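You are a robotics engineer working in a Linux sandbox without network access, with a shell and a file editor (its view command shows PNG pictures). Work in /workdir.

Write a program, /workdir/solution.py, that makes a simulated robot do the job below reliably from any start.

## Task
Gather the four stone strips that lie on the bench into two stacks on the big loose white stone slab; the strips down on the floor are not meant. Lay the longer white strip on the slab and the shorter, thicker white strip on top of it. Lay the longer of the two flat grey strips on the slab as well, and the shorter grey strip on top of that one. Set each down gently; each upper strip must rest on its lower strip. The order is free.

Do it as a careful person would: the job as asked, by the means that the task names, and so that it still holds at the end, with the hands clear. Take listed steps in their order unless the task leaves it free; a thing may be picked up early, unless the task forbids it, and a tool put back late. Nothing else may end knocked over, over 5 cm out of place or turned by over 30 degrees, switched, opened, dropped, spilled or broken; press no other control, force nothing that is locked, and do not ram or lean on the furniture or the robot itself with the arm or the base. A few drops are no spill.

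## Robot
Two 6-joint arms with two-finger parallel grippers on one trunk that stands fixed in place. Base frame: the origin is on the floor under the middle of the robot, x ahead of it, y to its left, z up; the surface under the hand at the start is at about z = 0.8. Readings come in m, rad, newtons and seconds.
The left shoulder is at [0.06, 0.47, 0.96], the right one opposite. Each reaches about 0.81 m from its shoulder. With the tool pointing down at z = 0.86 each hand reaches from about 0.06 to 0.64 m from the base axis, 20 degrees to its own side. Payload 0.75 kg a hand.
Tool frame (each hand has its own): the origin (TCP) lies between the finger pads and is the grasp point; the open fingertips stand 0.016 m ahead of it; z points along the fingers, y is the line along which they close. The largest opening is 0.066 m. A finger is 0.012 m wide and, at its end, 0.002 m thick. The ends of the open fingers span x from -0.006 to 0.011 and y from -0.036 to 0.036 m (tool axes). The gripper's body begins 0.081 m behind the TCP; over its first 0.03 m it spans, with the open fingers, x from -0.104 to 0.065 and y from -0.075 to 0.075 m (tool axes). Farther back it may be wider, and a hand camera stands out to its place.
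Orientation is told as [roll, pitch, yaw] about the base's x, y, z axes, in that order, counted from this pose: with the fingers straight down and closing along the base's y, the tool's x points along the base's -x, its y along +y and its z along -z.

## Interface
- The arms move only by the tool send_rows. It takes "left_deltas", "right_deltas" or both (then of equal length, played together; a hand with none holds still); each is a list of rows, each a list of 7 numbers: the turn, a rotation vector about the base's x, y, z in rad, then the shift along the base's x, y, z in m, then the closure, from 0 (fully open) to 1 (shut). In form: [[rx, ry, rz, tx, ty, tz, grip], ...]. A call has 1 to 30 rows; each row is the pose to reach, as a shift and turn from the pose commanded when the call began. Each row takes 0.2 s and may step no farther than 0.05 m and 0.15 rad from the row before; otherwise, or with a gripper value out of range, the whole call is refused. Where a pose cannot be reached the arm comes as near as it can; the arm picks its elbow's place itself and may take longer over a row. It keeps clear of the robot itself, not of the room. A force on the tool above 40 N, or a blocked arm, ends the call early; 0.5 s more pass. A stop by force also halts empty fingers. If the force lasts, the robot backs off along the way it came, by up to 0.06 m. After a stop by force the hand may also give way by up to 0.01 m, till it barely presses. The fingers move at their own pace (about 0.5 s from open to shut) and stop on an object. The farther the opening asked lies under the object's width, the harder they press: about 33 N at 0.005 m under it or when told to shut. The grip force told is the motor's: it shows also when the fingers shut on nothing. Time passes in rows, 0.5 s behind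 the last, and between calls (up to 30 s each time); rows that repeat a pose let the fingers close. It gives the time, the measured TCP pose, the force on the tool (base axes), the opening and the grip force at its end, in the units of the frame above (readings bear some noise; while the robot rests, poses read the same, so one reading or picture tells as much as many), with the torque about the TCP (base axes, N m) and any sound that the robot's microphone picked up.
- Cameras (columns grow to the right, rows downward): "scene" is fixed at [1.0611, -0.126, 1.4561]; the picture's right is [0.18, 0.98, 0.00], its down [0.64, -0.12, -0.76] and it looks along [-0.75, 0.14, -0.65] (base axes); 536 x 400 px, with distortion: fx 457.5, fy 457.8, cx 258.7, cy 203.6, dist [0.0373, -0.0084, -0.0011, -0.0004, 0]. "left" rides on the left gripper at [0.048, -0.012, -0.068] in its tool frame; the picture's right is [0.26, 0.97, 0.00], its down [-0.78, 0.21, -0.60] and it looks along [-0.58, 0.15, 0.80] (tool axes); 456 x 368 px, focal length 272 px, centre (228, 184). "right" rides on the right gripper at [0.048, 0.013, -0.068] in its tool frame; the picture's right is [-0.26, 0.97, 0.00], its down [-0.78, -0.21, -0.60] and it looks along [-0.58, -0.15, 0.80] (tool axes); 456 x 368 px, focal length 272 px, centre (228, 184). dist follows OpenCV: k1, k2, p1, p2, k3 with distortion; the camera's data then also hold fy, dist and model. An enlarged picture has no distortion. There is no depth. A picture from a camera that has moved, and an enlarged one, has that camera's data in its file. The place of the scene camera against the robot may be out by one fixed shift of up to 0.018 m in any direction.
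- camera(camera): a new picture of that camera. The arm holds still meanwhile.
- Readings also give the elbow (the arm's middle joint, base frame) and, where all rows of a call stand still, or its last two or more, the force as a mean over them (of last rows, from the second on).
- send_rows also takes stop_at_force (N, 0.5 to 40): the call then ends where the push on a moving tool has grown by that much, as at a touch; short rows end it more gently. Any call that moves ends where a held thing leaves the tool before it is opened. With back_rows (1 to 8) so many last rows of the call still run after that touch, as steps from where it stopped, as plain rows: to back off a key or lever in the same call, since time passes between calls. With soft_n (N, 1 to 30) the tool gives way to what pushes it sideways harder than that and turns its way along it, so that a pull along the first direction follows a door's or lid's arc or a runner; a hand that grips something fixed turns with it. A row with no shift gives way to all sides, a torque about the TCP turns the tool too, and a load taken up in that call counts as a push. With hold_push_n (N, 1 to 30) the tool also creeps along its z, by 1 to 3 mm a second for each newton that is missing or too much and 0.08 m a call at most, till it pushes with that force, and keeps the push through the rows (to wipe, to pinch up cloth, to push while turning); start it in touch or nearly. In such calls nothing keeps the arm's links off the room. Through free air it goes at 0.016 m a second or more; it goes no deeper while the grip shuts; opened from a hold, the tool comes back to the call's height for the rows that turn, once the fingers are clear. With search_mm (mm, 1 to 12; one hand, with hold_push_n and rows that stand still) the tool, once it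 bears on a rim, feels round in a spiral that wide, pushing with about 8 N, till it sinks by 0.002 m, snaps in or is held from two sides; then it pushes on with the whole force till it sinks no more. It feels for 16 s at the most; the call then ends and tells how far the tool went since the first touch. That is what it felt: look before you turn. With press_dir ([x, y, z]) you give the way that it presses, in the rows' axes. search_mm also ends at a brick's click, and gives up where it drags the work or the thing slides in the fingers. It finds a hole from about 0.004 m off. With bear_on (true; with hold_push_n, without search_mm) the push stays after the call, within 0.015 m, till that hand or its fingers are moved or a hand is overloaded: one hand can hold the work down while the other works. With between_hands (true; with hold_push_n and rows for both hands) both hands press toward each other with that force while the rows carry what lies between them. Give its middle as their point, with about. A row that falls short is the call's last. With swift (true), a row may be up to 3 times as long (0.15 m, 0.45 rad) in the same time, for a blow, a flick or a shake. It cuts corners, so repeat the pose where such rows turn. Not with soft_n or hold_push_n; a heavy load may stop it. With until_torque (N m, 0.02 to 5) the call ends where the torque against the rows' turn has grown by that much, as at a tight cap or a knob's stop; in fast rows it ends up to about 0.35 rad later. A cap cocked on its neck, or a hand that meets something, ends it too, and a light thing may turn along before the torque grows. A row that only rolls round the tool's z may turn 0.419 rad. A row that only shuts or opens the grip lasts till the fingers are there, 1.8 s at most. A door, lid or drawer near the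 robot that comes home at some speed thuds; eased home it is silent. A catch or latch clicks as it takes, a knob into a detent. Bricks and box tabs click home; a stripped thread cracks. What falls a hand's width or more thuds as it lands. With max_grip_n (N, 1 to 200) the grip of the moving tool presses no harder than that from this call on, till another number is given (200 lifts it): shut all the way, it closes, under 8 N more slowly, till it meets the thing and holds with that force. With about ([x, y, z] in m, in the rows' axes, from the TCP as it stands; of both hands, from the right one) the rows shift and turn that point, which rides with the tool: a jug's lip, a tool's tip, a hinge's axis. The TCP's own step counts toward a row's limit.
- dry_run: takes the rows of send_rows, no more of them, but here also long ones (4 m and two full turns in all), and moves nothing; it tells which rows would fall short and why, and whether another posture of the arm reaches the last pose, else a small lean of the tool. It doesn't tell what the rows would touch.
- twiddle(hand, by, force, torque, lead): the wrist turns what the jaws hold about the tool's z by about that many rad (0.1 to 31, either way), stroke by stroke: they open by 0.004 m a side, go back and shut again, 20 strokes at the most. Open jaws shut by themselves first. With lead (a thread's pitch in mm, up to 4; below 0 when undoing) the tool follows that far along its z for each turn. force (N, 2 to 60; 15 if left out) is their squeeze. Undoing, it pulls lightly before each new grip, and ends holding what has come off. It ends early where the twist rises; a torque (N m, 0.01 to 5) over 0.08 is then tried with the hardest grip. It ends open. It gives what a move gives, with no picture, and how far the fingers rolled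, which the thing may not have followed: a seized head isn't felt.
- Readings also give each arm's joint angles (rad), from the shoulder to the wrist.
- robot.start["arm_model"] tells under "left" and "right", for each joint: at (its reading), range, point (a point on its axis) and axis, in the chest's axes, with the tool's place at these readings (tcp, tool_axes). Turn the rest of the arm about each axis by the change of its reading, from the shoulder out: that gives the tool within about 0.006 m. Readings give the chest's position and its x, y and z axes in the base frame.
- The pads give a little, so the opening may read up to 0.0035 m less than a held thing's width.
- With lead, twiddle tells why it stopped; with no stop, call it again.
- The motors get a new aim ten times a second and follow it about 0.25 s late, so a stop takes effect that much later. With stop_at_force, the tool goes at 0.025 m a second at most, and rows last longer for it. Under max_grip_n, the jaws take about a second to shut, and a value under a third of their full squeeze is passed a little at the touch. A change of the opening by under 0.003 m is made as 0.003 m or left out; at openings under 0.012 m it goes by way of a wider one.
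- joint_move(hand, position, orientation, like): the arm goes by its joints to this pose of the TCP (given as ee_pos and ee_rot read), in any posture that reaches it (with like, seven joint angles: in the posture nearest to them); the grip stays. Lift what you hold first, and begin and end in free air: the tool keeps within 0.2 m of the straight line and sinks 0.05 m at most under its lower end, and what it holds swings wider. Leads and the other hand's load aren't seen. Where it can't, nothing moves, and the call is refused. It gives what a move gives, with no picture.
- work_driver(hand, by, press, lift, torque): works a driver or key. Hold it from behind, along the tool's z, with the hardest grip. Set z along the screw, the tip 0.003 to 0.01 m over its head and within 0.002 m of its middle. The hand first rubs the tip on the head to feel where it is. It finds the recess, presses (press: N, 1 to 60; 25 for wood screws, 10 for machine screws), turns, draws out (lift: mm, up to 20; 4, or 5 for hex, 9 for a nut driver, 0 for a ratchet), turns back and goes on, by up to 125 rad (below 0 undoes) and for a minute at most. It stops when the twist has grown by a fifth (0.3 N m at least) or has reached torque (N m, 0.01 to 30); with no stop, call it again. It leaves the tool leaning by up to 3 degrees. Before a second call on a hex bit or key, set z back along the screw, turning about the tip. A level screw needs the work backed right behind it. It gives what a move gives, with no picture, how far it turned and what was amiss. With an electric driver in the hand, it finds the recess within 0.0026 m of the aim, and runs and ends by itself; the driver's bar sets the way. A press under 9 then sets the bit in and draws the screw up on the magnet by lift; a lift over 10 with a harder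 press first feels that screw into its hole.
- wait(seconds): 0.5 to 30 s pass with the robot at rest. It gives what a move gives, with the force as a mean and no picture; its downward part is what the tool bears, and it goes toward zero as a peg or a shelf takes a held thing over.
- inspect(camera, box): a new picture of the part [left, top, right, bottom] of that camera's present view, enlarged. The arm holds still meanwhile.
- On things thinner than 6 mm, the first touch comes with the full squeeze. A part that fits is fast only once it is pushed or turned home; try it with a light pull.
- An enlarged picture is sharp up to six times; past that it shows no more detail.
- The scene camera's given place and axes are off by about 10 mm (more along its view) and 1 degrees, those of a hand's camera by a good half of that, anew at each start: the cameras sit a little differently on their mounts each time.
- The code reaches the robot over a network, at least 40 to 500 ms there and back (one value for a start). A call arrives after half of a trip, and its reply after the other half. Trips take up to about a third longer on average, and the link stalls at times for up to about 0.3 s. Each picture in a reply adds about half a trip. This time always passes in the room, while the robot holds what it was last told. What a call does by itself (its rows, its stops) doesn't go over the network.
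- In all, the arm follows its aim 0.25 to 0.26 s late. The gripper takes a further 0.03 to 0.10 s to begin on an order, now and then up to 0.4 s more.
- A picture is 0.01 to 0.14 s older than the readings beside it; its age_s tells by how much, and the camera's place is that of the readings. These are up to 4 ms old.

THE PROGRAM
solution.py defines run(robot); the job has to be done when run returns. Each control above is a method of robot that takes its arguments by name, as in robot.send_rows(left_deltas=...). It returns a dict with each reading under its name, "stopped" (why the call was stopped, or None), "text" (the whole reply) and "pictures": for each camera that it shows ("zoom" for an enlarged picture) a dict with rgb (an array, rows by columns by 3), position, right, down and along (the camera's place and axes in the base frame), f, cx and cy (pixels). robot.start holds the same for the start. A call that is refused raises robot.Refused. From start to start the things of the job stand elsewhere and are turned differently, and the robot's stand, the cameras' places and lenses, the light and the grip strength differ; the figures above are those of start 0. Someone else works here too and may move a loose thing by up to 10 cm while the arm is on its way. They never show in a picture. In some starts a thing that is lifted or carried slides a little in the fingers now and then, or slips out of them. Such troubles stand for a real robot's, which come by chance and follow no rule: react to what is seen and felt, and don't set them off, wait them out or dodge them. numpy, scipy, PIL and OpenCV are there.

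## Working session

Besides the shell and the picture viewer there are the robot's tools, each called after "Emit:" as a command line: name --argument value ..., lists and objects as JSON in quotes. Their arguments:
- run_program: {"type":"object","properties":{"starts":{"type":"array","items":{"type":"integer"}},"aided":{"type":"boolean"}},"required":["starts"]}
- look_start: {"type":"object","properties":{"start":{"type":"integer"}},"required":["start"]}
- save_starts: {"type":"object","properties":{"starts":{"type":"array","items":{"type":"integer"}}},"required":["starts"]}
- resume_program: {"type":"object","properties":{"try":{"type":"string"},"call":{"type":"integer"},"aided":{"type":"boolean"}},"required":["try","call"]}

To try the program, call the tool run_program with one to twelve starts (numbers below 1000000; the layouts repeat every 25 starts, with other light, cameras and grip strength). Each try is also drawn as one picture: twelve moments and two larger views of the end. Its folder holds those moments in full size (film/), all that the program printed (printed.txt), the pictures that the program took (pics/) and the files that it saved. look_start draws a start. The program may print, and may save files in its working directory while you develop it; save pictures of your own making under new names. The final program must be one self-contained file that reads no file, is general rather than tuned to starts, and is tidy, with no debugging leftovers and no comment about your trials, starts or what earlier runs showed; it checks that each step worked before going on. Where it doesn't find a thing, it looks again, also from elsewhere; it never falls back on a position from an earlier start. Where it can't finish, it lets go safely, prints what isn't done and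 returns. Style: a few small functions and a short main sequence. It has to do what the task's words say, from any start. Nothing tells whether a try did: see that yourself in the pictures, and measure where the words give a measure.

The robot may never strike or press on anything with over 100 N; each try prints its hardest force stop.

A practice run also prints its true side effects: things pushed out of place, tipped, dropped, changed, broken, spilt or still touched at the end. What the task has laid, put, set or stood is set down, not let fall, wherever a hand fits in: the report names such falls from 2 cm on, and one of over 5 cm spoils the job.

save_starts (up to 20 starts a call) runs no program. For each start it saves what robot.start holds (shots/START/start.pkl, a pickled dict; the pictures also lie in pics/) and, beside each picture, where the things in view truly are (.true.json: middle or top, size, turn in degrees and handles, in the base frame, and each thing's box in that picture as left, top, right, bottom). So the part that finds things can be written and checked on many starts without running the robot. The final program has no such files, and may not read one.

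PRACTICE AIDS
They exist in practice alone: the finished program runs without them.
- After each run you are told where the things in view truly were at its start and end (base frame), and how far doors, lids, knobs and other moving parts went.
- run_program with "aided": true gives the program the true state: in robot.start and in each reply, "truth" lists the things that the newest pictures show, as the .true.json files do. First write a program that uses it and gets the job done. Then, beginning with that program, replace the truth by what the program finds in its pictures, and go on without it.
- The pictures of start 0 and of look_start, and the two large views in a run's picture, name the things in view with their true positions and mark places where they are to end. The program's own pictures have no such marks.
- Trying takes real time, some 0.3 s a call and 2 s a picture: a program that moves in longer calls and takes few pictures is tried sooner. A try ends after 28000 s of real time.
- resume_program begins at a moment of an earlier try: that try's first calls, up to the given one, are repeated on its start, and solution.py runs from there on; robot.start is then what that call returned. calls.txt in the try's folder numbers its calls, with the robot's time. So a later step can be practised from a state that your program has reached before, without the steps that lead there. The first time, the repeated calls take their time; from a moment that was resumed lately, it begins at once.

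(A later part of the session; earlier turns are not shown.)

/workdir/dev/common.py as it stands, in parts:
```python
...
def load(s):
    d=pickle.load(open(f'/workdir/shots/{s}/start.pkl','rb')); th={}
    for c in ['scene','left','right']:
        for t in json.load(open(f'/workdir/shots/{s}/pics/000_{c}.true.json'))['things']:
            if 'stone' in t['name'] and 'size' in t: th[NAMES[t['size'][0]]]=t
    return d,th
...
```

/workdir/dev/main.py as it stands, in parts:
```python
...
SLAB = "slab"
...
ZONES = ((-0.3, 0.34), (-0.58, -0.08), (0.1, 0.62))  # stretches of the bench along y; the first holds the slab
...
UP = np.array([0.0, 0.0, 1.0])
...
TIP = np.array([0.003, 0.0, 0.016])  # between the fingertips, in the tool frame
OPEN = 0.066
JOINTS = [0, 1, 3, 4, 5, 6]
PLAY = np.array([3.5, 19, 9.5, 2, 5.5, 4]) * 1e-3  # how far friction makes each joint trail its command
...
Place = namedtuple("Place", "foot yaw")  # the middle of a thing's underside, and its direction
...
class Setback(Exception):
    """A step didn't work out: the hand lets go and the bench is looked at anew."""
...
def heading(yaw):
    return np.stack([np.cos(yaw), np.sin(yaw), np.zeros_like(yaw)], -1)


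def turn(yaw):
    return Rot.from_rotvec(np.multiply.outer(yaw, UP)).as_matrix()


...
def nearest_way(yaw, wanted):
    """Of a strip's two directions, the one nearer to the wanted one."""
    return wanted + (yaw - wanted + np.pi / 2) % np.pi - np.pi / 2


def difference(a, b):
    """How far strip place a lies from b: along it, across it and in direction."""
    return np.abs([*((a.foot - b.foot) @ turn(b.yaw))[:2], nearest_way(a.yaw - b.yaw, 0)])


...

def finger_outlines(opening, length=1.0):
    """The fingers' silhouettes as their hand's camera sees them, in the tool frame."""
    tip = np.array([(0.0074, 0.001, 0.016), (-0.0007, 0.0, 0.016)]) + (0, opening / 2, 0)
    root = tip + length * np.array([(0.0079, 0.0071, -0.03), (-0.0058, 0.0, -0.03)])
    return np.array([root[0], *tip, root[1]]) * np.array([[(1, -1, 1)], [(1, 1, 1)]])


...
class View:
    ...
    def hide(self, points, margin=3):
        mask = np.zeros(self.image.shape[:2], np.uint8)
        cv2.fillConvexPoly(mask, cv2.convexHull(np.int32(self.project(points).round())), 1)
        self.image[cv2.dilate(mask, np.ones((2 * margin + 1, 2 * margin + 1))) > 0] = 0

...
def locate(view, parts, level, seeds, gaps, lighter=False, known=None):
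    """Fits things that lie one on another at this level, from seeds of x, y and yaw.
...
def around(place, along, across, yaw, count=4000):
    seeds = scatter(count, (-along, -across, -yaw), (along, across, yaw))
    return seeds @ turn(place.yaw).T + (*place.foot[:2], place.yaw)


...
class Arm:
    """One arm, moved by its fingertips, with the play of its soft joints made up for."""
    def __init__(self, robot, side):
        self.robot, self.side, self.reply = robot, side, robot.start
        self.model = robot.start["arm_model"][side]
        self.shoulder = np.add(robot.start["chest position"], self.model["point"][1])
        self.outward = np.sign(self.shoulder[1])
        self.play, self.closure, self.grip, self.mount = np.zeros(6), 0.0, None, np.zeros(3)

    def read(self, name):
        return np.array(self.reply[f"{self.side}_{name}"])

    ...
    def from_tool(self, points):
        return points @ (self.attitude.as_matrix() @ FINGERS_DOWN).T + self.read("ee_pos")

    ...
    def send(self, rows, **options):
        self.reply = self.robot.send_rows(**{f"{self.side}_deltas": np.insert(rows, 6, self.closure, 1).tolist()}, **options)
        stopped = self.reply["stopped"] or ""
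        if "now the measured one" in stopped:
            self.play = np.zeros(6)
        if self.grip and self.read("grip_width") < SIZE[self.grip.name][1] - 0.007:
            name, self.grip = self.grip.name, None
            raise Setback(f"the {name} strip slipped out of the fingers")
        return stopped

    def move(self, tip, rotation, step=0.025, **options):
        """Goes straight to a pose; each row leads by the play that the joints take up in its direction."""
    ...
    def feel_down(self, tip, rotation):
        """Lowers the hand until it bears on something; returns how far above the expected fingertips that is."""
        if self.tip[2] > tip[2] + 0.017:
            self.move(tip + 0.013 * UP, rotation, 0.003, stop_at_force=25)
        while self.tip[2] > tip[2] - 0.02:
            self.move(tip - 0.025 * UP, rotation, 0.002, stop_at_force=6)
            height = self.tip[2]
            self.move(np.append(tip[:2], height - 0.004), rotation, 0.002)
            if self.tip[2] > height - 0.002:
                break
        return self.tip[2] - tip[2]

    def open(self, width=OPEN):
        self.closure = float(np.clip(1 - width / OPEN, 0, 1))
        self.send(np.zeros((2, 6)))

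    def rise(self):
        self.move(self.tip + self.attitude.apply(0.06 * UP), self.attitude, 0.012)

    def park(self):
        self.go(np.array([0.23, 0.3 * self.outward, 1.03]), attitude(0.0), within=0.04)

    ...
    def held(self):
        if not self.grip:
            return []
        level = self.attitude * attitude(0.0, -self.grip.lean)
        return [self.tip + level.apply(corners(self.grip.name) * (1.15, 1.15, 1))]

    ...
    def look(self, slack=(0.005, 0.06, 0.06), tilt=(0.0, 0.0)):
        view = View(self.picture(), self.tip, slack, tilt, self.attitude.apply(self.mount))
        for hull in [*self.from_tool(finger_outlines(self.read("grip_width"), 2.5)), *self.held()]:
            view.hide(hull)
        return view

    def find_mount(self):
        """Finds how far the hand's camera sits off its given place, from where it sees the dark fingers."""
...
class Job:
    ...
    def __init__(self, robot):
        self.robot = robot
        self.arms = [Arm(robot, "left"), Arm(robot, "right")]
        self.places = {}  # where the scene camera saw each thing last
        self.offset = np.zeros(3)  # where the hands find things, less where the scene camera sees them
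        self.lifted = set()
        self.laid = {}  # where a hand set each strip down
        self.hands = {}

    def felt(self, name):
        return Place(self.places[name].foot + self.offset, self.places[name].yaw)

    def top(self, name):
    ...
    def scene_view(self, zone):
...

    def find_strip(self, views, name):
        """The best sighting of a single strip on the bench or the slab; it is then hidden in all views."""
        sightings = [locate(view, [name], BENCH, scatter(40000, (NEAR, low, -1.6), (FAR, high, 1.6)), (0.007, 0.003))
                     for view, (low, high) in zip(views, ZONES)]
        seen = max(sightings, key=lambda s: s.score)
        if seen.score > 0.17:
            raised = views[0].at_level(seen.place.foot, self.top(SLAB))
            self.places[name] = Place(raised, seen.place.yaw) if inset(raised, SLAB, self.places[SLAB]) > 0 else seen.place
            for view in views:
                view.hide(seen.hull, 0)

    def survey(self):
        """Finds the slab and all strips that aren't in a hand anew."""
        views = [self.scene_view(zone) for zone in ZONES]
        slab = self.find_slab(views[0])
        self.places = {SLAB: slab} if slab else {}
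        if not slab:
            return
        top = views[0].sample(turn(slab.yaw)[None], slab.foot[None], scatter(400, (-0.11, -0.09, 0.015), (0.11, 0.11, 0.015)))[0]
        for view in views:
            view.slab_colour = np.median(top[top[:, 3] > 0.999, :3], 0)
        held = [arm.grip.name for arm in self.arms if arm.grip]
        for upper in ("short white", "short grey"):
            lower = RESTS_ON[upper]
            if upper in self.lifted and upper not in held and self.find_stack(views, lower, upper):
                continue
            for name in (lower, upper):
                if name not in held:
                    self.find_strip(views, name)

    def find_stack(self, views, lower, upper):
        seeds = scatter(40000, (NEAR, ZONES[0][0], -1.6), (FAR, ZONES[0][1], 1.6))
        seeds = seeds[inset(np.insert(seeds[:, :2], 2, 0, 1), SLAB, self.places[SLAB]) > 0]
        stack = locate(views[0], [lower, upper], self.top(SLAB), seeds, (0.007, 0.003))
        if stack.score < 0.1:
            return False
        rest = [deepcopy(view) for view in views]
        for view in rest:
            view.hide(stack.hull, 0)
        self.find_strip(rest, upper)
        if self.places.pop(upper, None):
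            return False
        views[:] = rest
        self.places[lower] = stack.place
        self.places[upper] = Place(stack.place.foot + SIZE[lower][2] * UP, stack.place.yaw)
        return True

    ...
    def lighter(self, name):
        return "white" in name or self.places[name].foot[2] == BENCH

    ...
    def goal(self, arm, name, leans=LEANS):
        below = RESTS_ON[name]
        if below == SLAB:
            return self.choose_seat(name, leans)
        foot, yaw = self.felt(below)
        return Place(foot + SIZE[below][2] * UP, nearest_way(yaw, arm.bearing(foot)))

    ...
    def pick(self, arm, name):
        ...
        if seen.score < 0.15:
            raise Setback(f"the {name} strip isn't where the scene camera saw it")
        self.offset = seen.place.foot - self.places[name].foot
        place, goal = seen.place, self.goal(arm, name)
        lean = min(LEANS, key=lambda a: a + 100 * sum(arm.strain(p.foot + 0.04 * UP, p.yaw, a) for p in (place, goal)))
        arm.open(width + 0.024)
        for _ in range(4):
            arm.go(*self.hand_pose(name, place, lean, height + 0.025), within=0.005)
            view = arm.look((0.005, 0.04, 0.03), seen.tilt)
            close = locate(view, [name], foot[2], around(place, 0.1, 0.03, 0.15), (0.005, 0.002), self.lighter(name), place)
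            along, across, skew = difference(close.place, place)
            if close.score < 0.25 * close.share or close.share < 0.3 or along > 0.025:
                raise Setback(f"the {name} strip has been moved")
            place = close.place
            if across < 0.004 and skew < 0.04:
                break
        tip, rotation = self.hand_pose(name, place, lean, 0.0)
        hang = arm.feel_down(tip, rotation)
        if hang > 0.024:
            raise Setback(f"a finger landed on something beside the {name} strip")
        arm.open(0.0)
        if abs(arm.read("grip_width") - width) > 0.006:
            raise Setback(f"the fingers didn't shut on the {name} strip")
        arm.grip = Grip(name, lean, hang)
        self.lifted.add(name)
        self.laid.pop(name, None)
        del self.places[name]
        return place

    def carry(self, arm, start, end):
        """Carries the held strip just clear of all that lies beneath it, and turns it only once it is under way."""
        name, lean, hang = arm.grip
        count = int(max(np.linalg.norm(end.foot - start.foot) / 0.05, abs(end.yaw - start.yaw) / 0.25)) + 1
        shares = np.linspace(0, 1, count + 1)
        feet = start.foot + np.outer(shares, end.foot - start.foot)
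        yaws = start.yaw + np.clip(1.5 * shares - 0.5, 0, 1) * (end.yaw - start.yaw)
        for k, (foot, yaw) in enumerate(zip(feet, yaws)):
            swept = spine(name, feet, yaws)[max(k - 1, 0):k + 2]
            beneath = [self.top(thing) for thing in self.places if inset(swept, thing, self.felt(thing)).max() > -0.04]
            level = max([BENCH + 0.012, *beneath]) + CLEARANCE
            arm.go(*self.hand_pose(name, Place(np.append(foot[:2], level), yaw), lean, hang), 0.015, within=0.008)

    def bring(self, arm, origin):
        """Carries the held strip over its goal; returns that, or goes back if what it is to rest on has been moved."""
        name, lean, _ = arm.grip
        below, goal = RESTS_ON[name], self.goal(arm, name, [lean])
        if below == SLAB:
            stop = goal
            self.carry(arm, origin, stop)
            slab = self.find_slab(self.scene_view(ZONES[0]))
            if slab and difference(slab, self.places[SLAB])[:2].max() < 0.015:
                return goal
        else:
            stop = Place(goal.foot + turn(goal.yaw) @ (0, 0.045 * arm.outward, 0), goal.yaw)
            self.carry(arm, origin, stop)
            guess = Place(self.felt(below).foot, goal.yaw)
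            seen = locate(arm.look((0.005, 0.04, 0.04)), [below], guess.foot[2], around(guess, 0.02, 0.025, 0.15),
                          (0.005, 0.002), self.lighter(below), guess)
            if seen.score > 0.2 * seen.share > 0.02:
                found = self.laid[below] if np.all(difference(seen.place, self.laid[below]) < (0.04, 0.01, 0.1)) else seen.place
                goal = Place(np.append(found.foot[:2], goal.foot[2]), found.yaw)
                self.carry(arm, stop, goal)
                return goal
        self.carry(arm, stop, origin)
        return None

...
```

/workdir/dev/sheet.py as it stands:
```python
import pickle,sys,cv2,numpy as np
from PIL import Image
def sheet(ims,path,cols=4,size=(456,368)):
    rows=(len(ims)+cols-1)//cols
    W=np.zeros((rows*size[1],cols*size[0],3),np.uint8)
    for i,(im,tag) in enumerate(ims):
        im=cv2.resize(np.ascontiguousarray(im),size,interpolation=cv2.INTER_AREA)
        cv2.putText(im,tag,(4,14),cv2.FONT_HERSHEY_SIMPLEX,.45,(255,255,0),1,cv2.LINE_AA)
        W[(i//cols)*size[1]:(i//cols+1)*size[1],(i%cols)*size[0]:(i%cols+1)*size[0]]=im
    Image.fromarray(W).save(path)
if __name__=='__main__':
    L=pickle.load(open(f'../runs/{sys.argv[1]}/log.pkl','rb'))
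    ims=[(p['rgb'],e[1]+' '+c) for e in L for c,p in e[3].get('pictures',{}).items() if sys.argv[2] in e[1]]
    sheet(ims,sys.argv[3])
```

View /tmp/a.png

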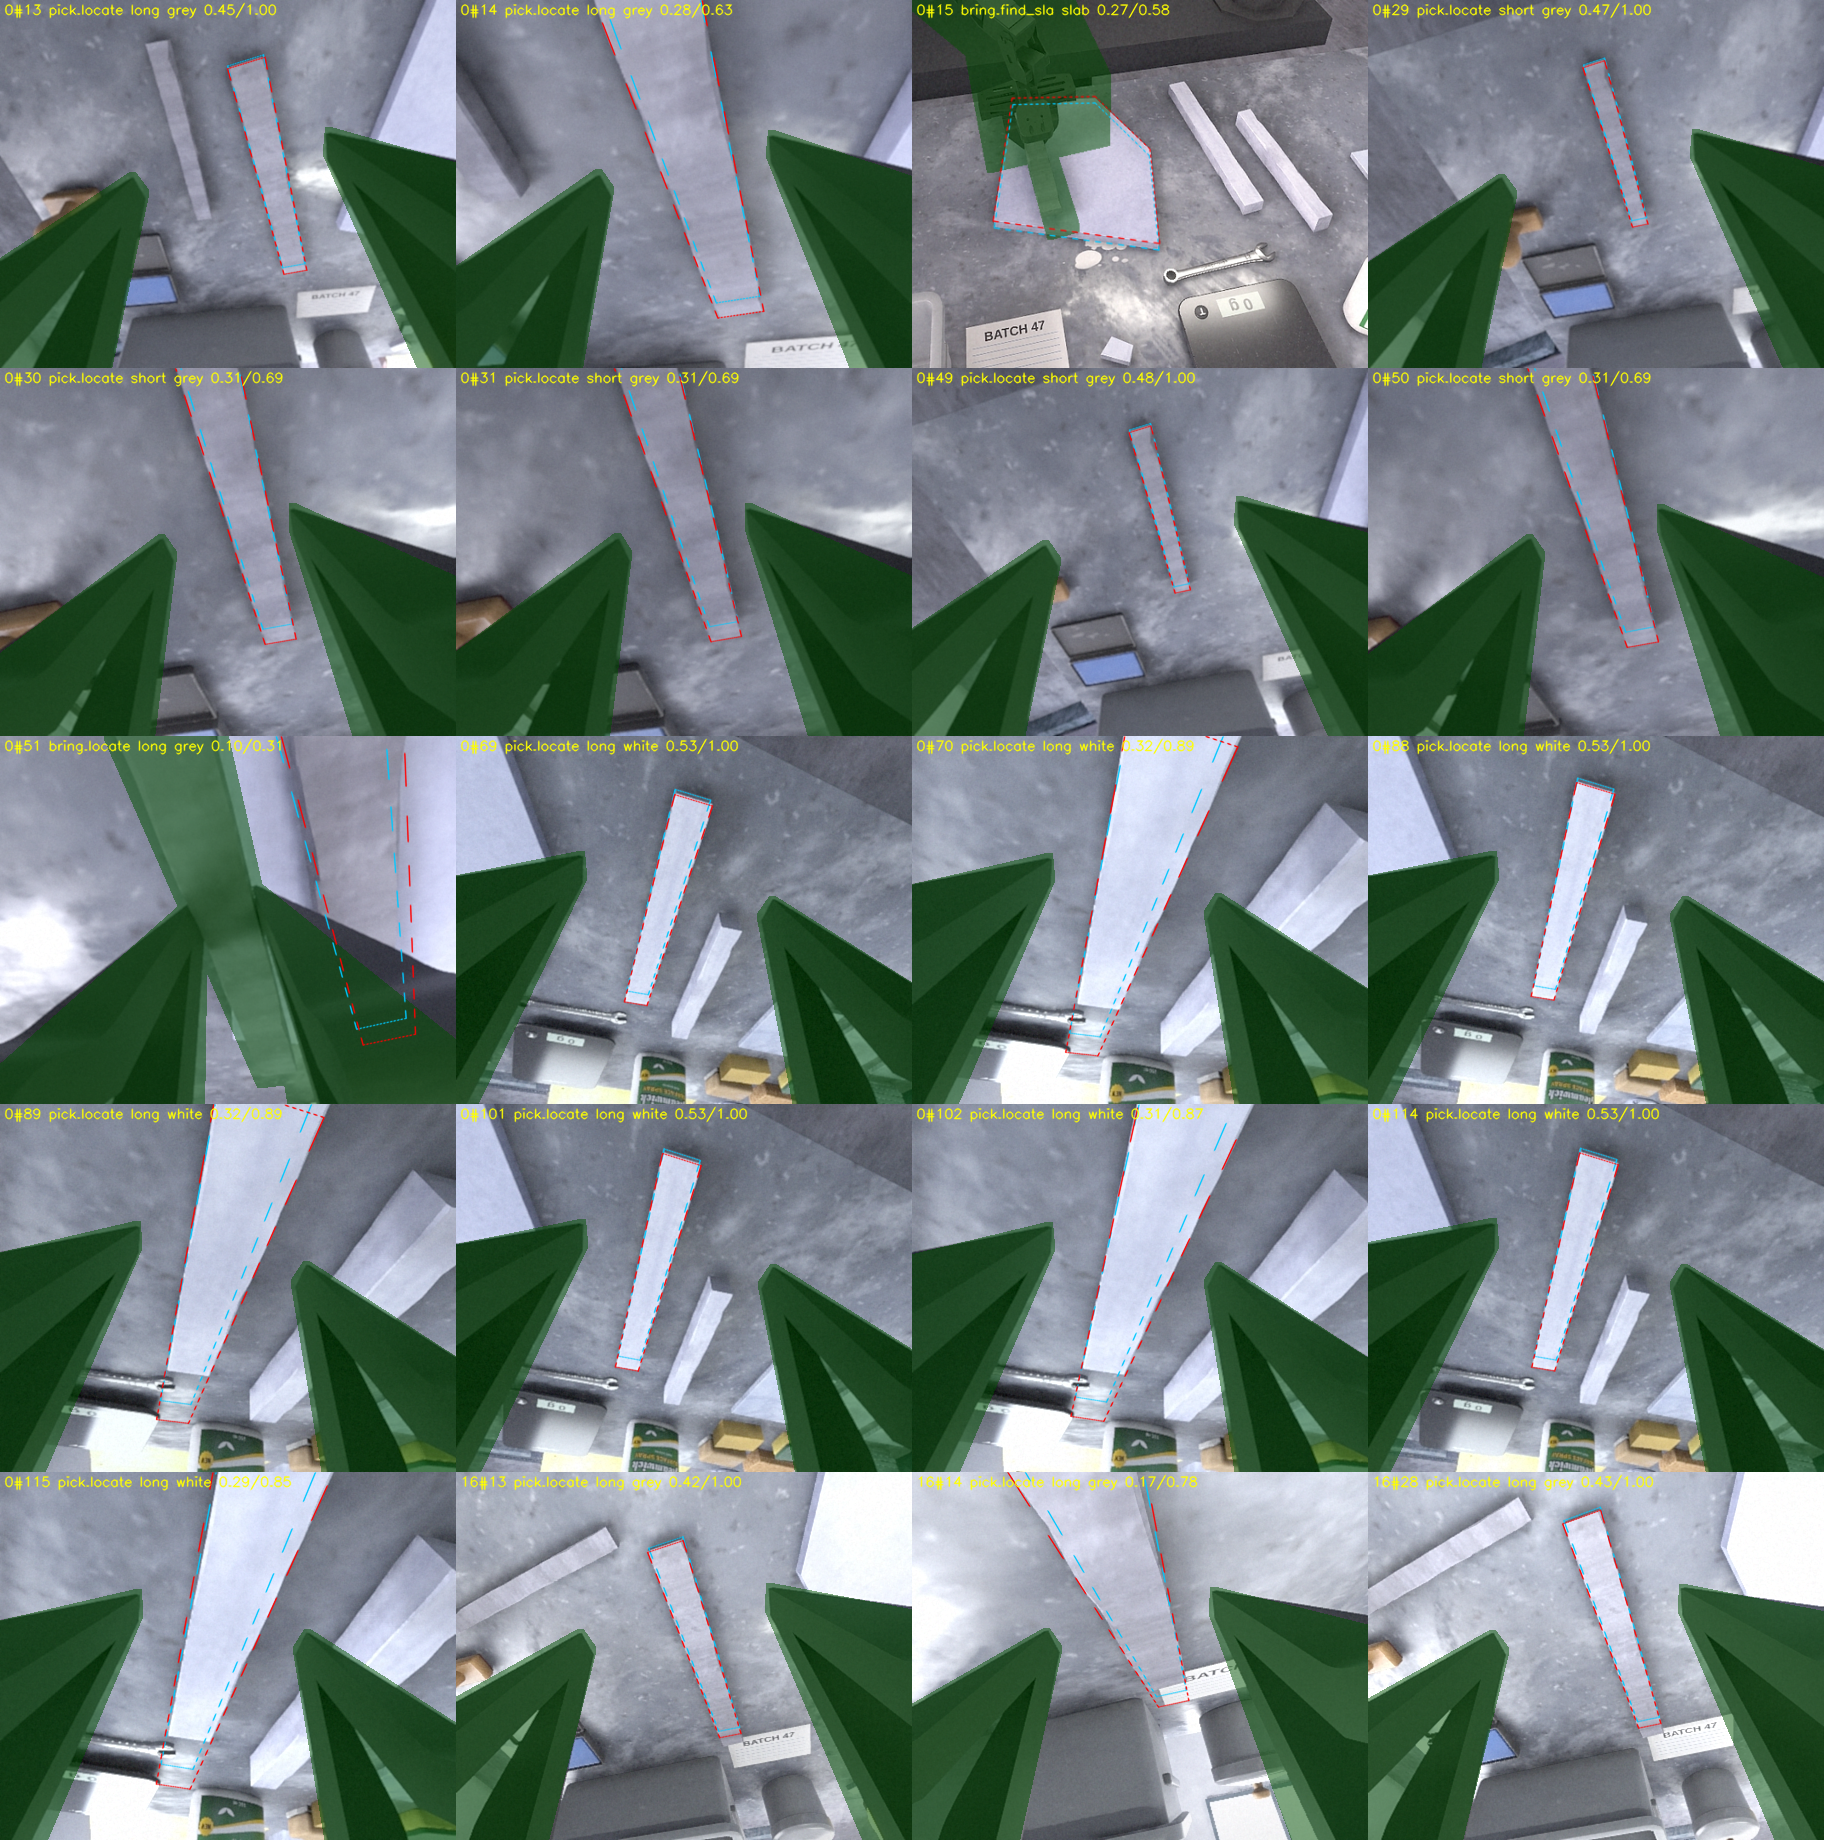

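```bash
cd /workdir/dev && cp main.py main_v1.py && python - <<'E'
s=open('main.py').read()
def rep(a,b,n=1):
    global s
    assert s.count(a)==n,(a,s.count(a))
    s=s.replace(a,b)
# finger mask
rep('''def finger_outlines(opening, length=1.0):
    """The fingers' silhouettes as their hand's camera sees them, in the tool frame."""
    tip = np.array([(0.0074, 0.001, 0.016), (-0.0007, 0.0, 0.016)]) + (0, opening / 2, 0)
    root = tip + length * np.array([(0.0079, 0.0071, -0.03), (-0.0058, 0.0, -0.03)])
''','''def finger_outlines(opening, taper=FINGER_TAPER):
    """The fingers' silhouettes as their hand's camera sees them, in the tool frame."""
    tip = np.array([(0.0074, 0.001, 0.016), (-0.0007, 0.0, 0.016)]) + (0, opening / 2, 0)
    root = tip + taper
''')
rep('''OPEN = 0.066
''','''FINGER_TAPER = np.array([(0.0079, 0.0071, -0.03), (-0.0058, 0.0, -0.03)])  # the run of a finger's edges from its tip
OPEN = 0.066
''')
rep('''        for hull in [*self.from_tool(finger_outlines(self.read("grip_width"), 2.5)), *self.held()]:
            view.hide(hull)
''','''        for hull in self.from_tool(finger_outlines(self.read("grip_width"), 2.2 * FINGER_TAPER + [(0.008, 0, 0), (0, 0, 0)])):
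            view.hide(hull)
''')
# touch
rep('''            self.move(tip - 0.025 * UP, rotation, 0.002, stop_at_force=6)
            height = self.tip[2]
            self.move(np.append(tip[:2], height - 0.004), rotation, 0.002)
            if self.tip[2] > height - 0.002:
                break
        return self.tip[2] - tip[2]
''','''            self.move(tip - 0.025 * UP, rotation, 0.002, stop_at_force=6)
            if self.bears():
                break
        return self.tip[2] - tip[2]

    def bears(self):
        """Tells a touch from joint friction: a hand that bears on something can't be nudged down."""
        height, play = self.tip[2], self.play
        stopped = self.move(self.tip - 0.004 * UP, self.attitude, 0.002)
        if self.tip[2] < height - 0.002 and not stopped:
            return False
        if not stopped:
            self.send([-self.last_row] * 2)
            self.play = play
        return True
''')
rep('''        stopped = self.reply["stopped"] or ""
''','''        stopped, self.last_row = self.reply["stopped"] or "", np.array(rows[-1])
''')
rep('''self.play, self.closure, self.grip, self.mount = np.zeros(6), 0.0, None, np.zeros(3)
''','''self.play, self.last_row, self.mount = np.zeros(6), np.zeros(6), np.zeros(3)
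        self.closure, self.grip = 0.0, None
''')
# job
rep('''        self.laid = {}  # where a hand set each strip down
''','''        self.laid = {}  # where a hand set each strip down
        self.first_seen = {}  # where the scene camera saw it right afterwards
''')
rep('''        return Place(self.places[name].foot + self.offset, self.places[name].yaw)
''','''        """A thing's place as the hands would find it."""
        foot, yaw = self.places[name]
        if name not in self.first_seen:
            return Place(foot + self.offset, yaw)
        laid, then = self.laid[name], self.first_seen[name]
        return Place(foot + (laid.foot - then.foot) * (1, 1, 0), laid.yaw + nearest_way(yaw - then.yaw, 0))
''')
rep('''                if name not in held:
                    self.find_strip(views, name)
''','''                if name not in held:
                    self.find_strip(views, name)
        for name in self.laid.keys() & self.places.keys():
            self.first_seen.setdefault(name, self.places[name])

    def unmoved(self, name):
        """Whether a thing still lies where it was seen last, as far as the scene camera can see it past the arms."""
        known = self.places[name]
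        view = self.scene_view(min(ZONES, key=lambda zone: abs(np.mean(zone) - known.foot[1])))
        seen = locate(view, [name], known.foot[2], around(known, 0.1, 0.01, 0.04), (0.007, 0.003), known=known)
        return seen.share < 0.15 or (seen.score > 0.12 * seen.share and np.all(difference(seen.place, known) < (0.02, 0.007, 0.07)))
''')
rep('''    def find_strip(self, views, name):''','''    def find_strip(self, views, name, least=0.17):''')
rep('''        if seen.score > 0.17:''','''        if seen.score > least:''')
rep('''            view.hide(stack.hull, 0)
        self.find_strip(rest, upper)
''','''            view.hide(stack.hull)
        self.find_strip(rest, upper, 0.25 if upper in self.laid else 0.18)
''')
rep('''            view = arm.look((0.005, 0.04, 0.03), seen.tilt)
            close = locate(view, [name], foot[2], around(place, 0.1, 0.03, 0.15), (0.005, 0.002), self.lighter(name), place)
            along, across, skew = difference(close.place, place)
            if close.score < 0.25 * close.share or close.share < 0.3 or along > 0.025:
                raise Setback(f"the {name} strip has been moved")
            place = close.place
            if across < 0.004 and skew < 0.04:
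                break
''','''            view = arm.look((0.005, 0.04, 0.03), seen.tilt)
            close = locate(view, [name], foot[2], around(place, 0, 0.03, 0.15), (0.005, 0.002), self.lighter(name), place)
            if close.score < 0.1 * close.share or not self.unmoved(name):
                raise Setback(f"the {name} strip has been moved")
            _, across, skew = difference(close.place, place)
            along = heading(close.place.yaw)
            place = Place(close.place.foot + along * (along @ (place.foot - close.place.foot)), close.place.yaw)
            if across < 0.004 and skew < 0.04:
                break
''')
rep('''        self.laid.pop(name, None)
''','''        self.laid.pop(name, None)
        self.first_seen.pop(name, None)
''')
a=s.index('        if below == SLAB:\n            stop = goal'); b=s.index('        self.carry(arm, stop, origin)')
s=s[:a]+'''        aside = 0.0 if below == SLAB else 0.055 * arm.outward
        stop = Place(goal.foot + turn(goal.yaw) @ (0, aside, 0), goal.yaw)
        self.carry(arm, origin, stop)
        if self.unmoved(below):
            if aside:
                self.carry(arm, stop, goal)
            return goal
'''+s[b:]
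rep('''            arm.feel_down(tip, rotation)
            if difference''','''            gap = arm.feel_down(tip, rotation)
            print("GAP", name, round(gap, 4), round(hang, 4))
            if difference''')
rep('''        for k, (foot, yaw) in enumerate(zip(feet, yaws)):
''','''        for k, (foot, yaw) in enumerate(zip(feet, yaws)):
''')
open('main.py','w').write(s)
E
cat > /tmp/mask.py <<'E'
import sys; sys.path.insert(0,'/workdir/dev')
import pickle,numpy as np,cv2, main as M
from sheet import sheet
class R: pass
ims=[]
for run in ('005_start0','005_start16'):
    L,F=pickle.load(open(f'/workdir/runs/{run}/log.pkl','rb'))
    st=pickle.load(open(f'/workdir/shots/{run[9:]}/start.pkl','rb'))
    r=R(); r.start=st; arms={s:M.Arm(r,s) for s in('left','right')}; seen=set()
    for i,(n,w,kw,rep) in enumerate(L):
        if n=='camera':
            a=arms[kw['camera']]; a.reply=L[i-1][3]; p=rep['pictures'][a.side]; a.picture=lambda p=p:p
            if 'find_mount' in w: a.find_mount(); continue
            key=(a.side,round(float(a.read('grip_width')),2))
            if key in seen: continue
            seen.add(key); v=a.look(); im=(255*(p['rgb']/255.)**.6).astype(np.uint8); m=v.image[...,3]==0; im[m]=im[m]//2+np.uint8([0,60,0]); ims.append((im,str(key)))
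sheet(ims,'/tmp/a.png',4)
E
python /tmp/mask.py
```

```text
(no output)
```

View /tmp/a.png

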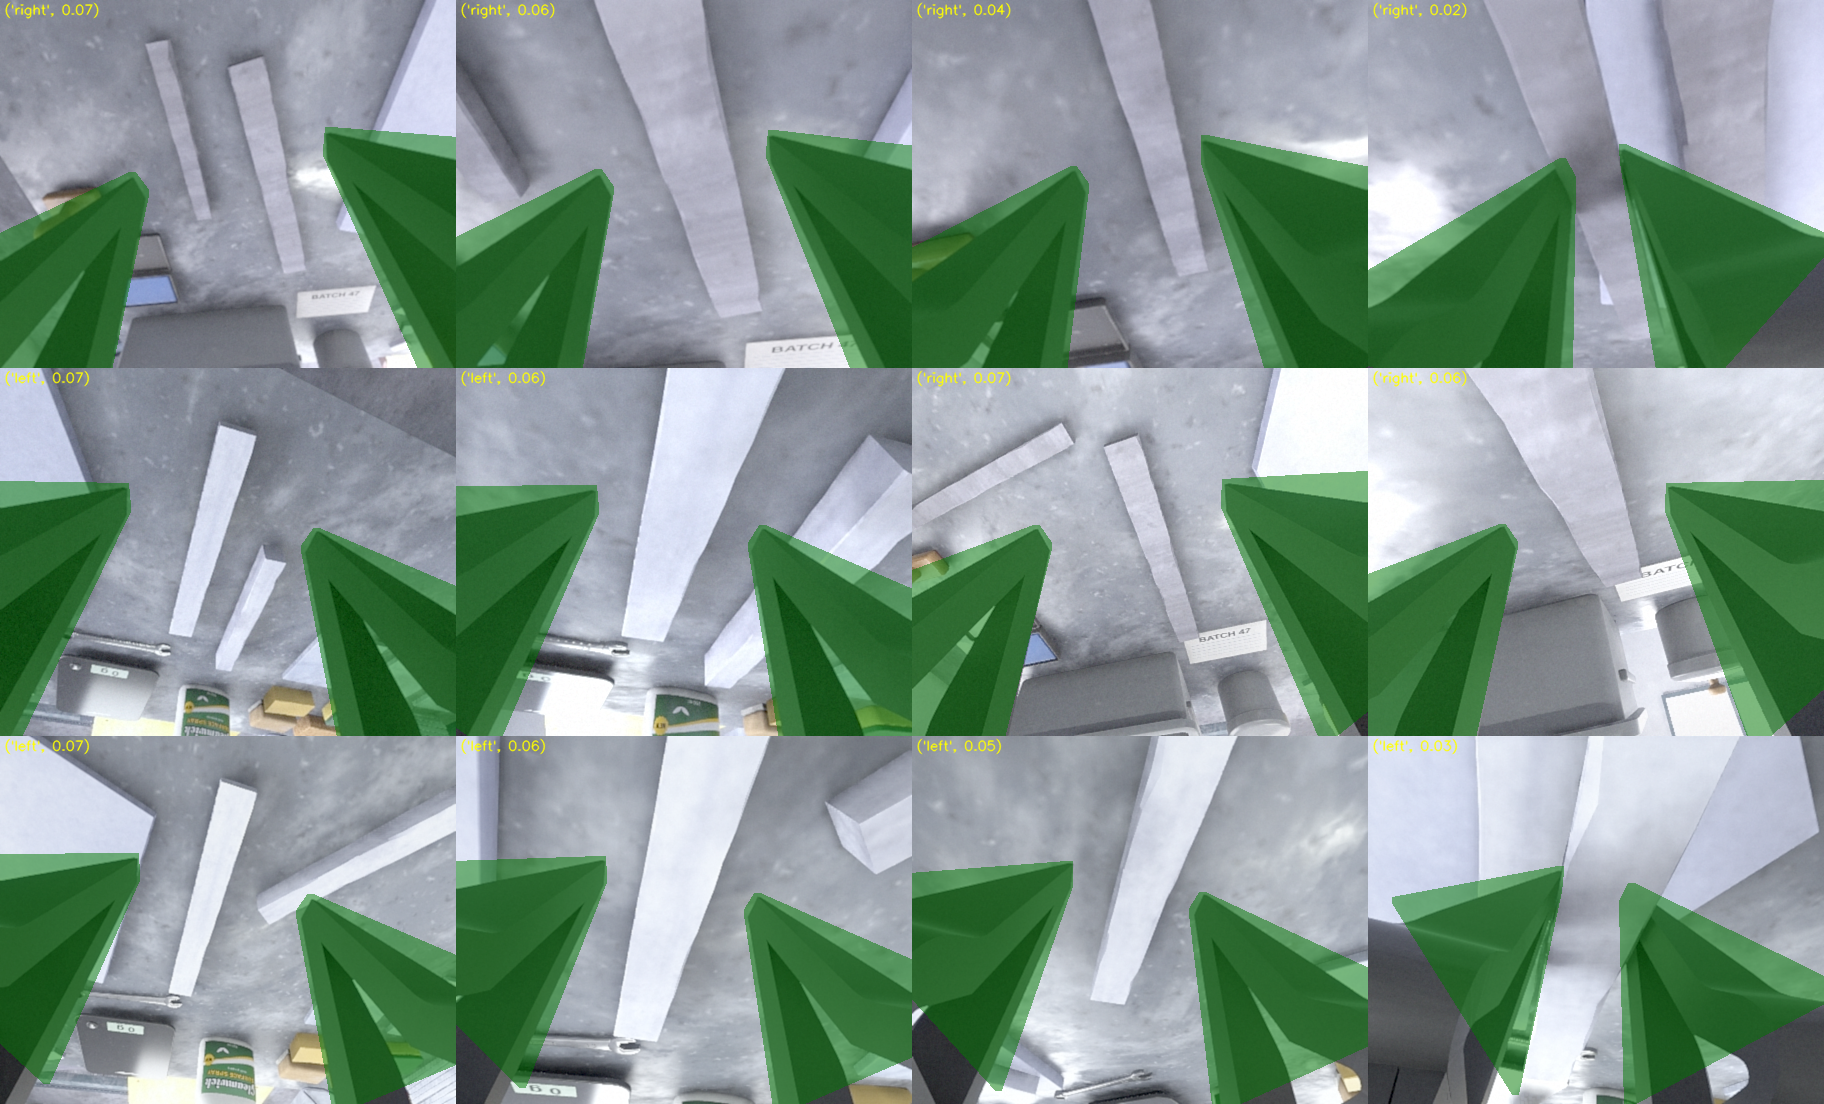

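```bash
cd /workdir/dev && python - <<'E'
s=open('main.py').read()
def rep(a,b,n=1):
    global s
    assert s.count(a)==n,(a,s.count(a))
    s=s.replace(a,b)
rep('''def finger_outlines(opening, taper=FINGER_TAPER):''','''def finger_outlines(opening, length=1.0):''')
rep('''    root = tip + taper
''','''    root = tip + length * np.array([(0.0079, 0.0071, -0.03), (-0.0058, 0.0, -0.03)])
''')
rep('''FINGER_TAPER = np.array([(0.0079, 0.0071, -0.03), (-0.0058, 0.0, -0.03)])  # the run of a finger's edges from its tip
''','')
rep('2.2 * FINGER_TAPER + [(0.008, 0, 0), (0, 0, 0)]','2.5')
open('main.py','w').write(s)
E
cd .. && cat dev/main.py dev/harness.py > solution.py && python -c "import solution"
```

```text
(no output)
```

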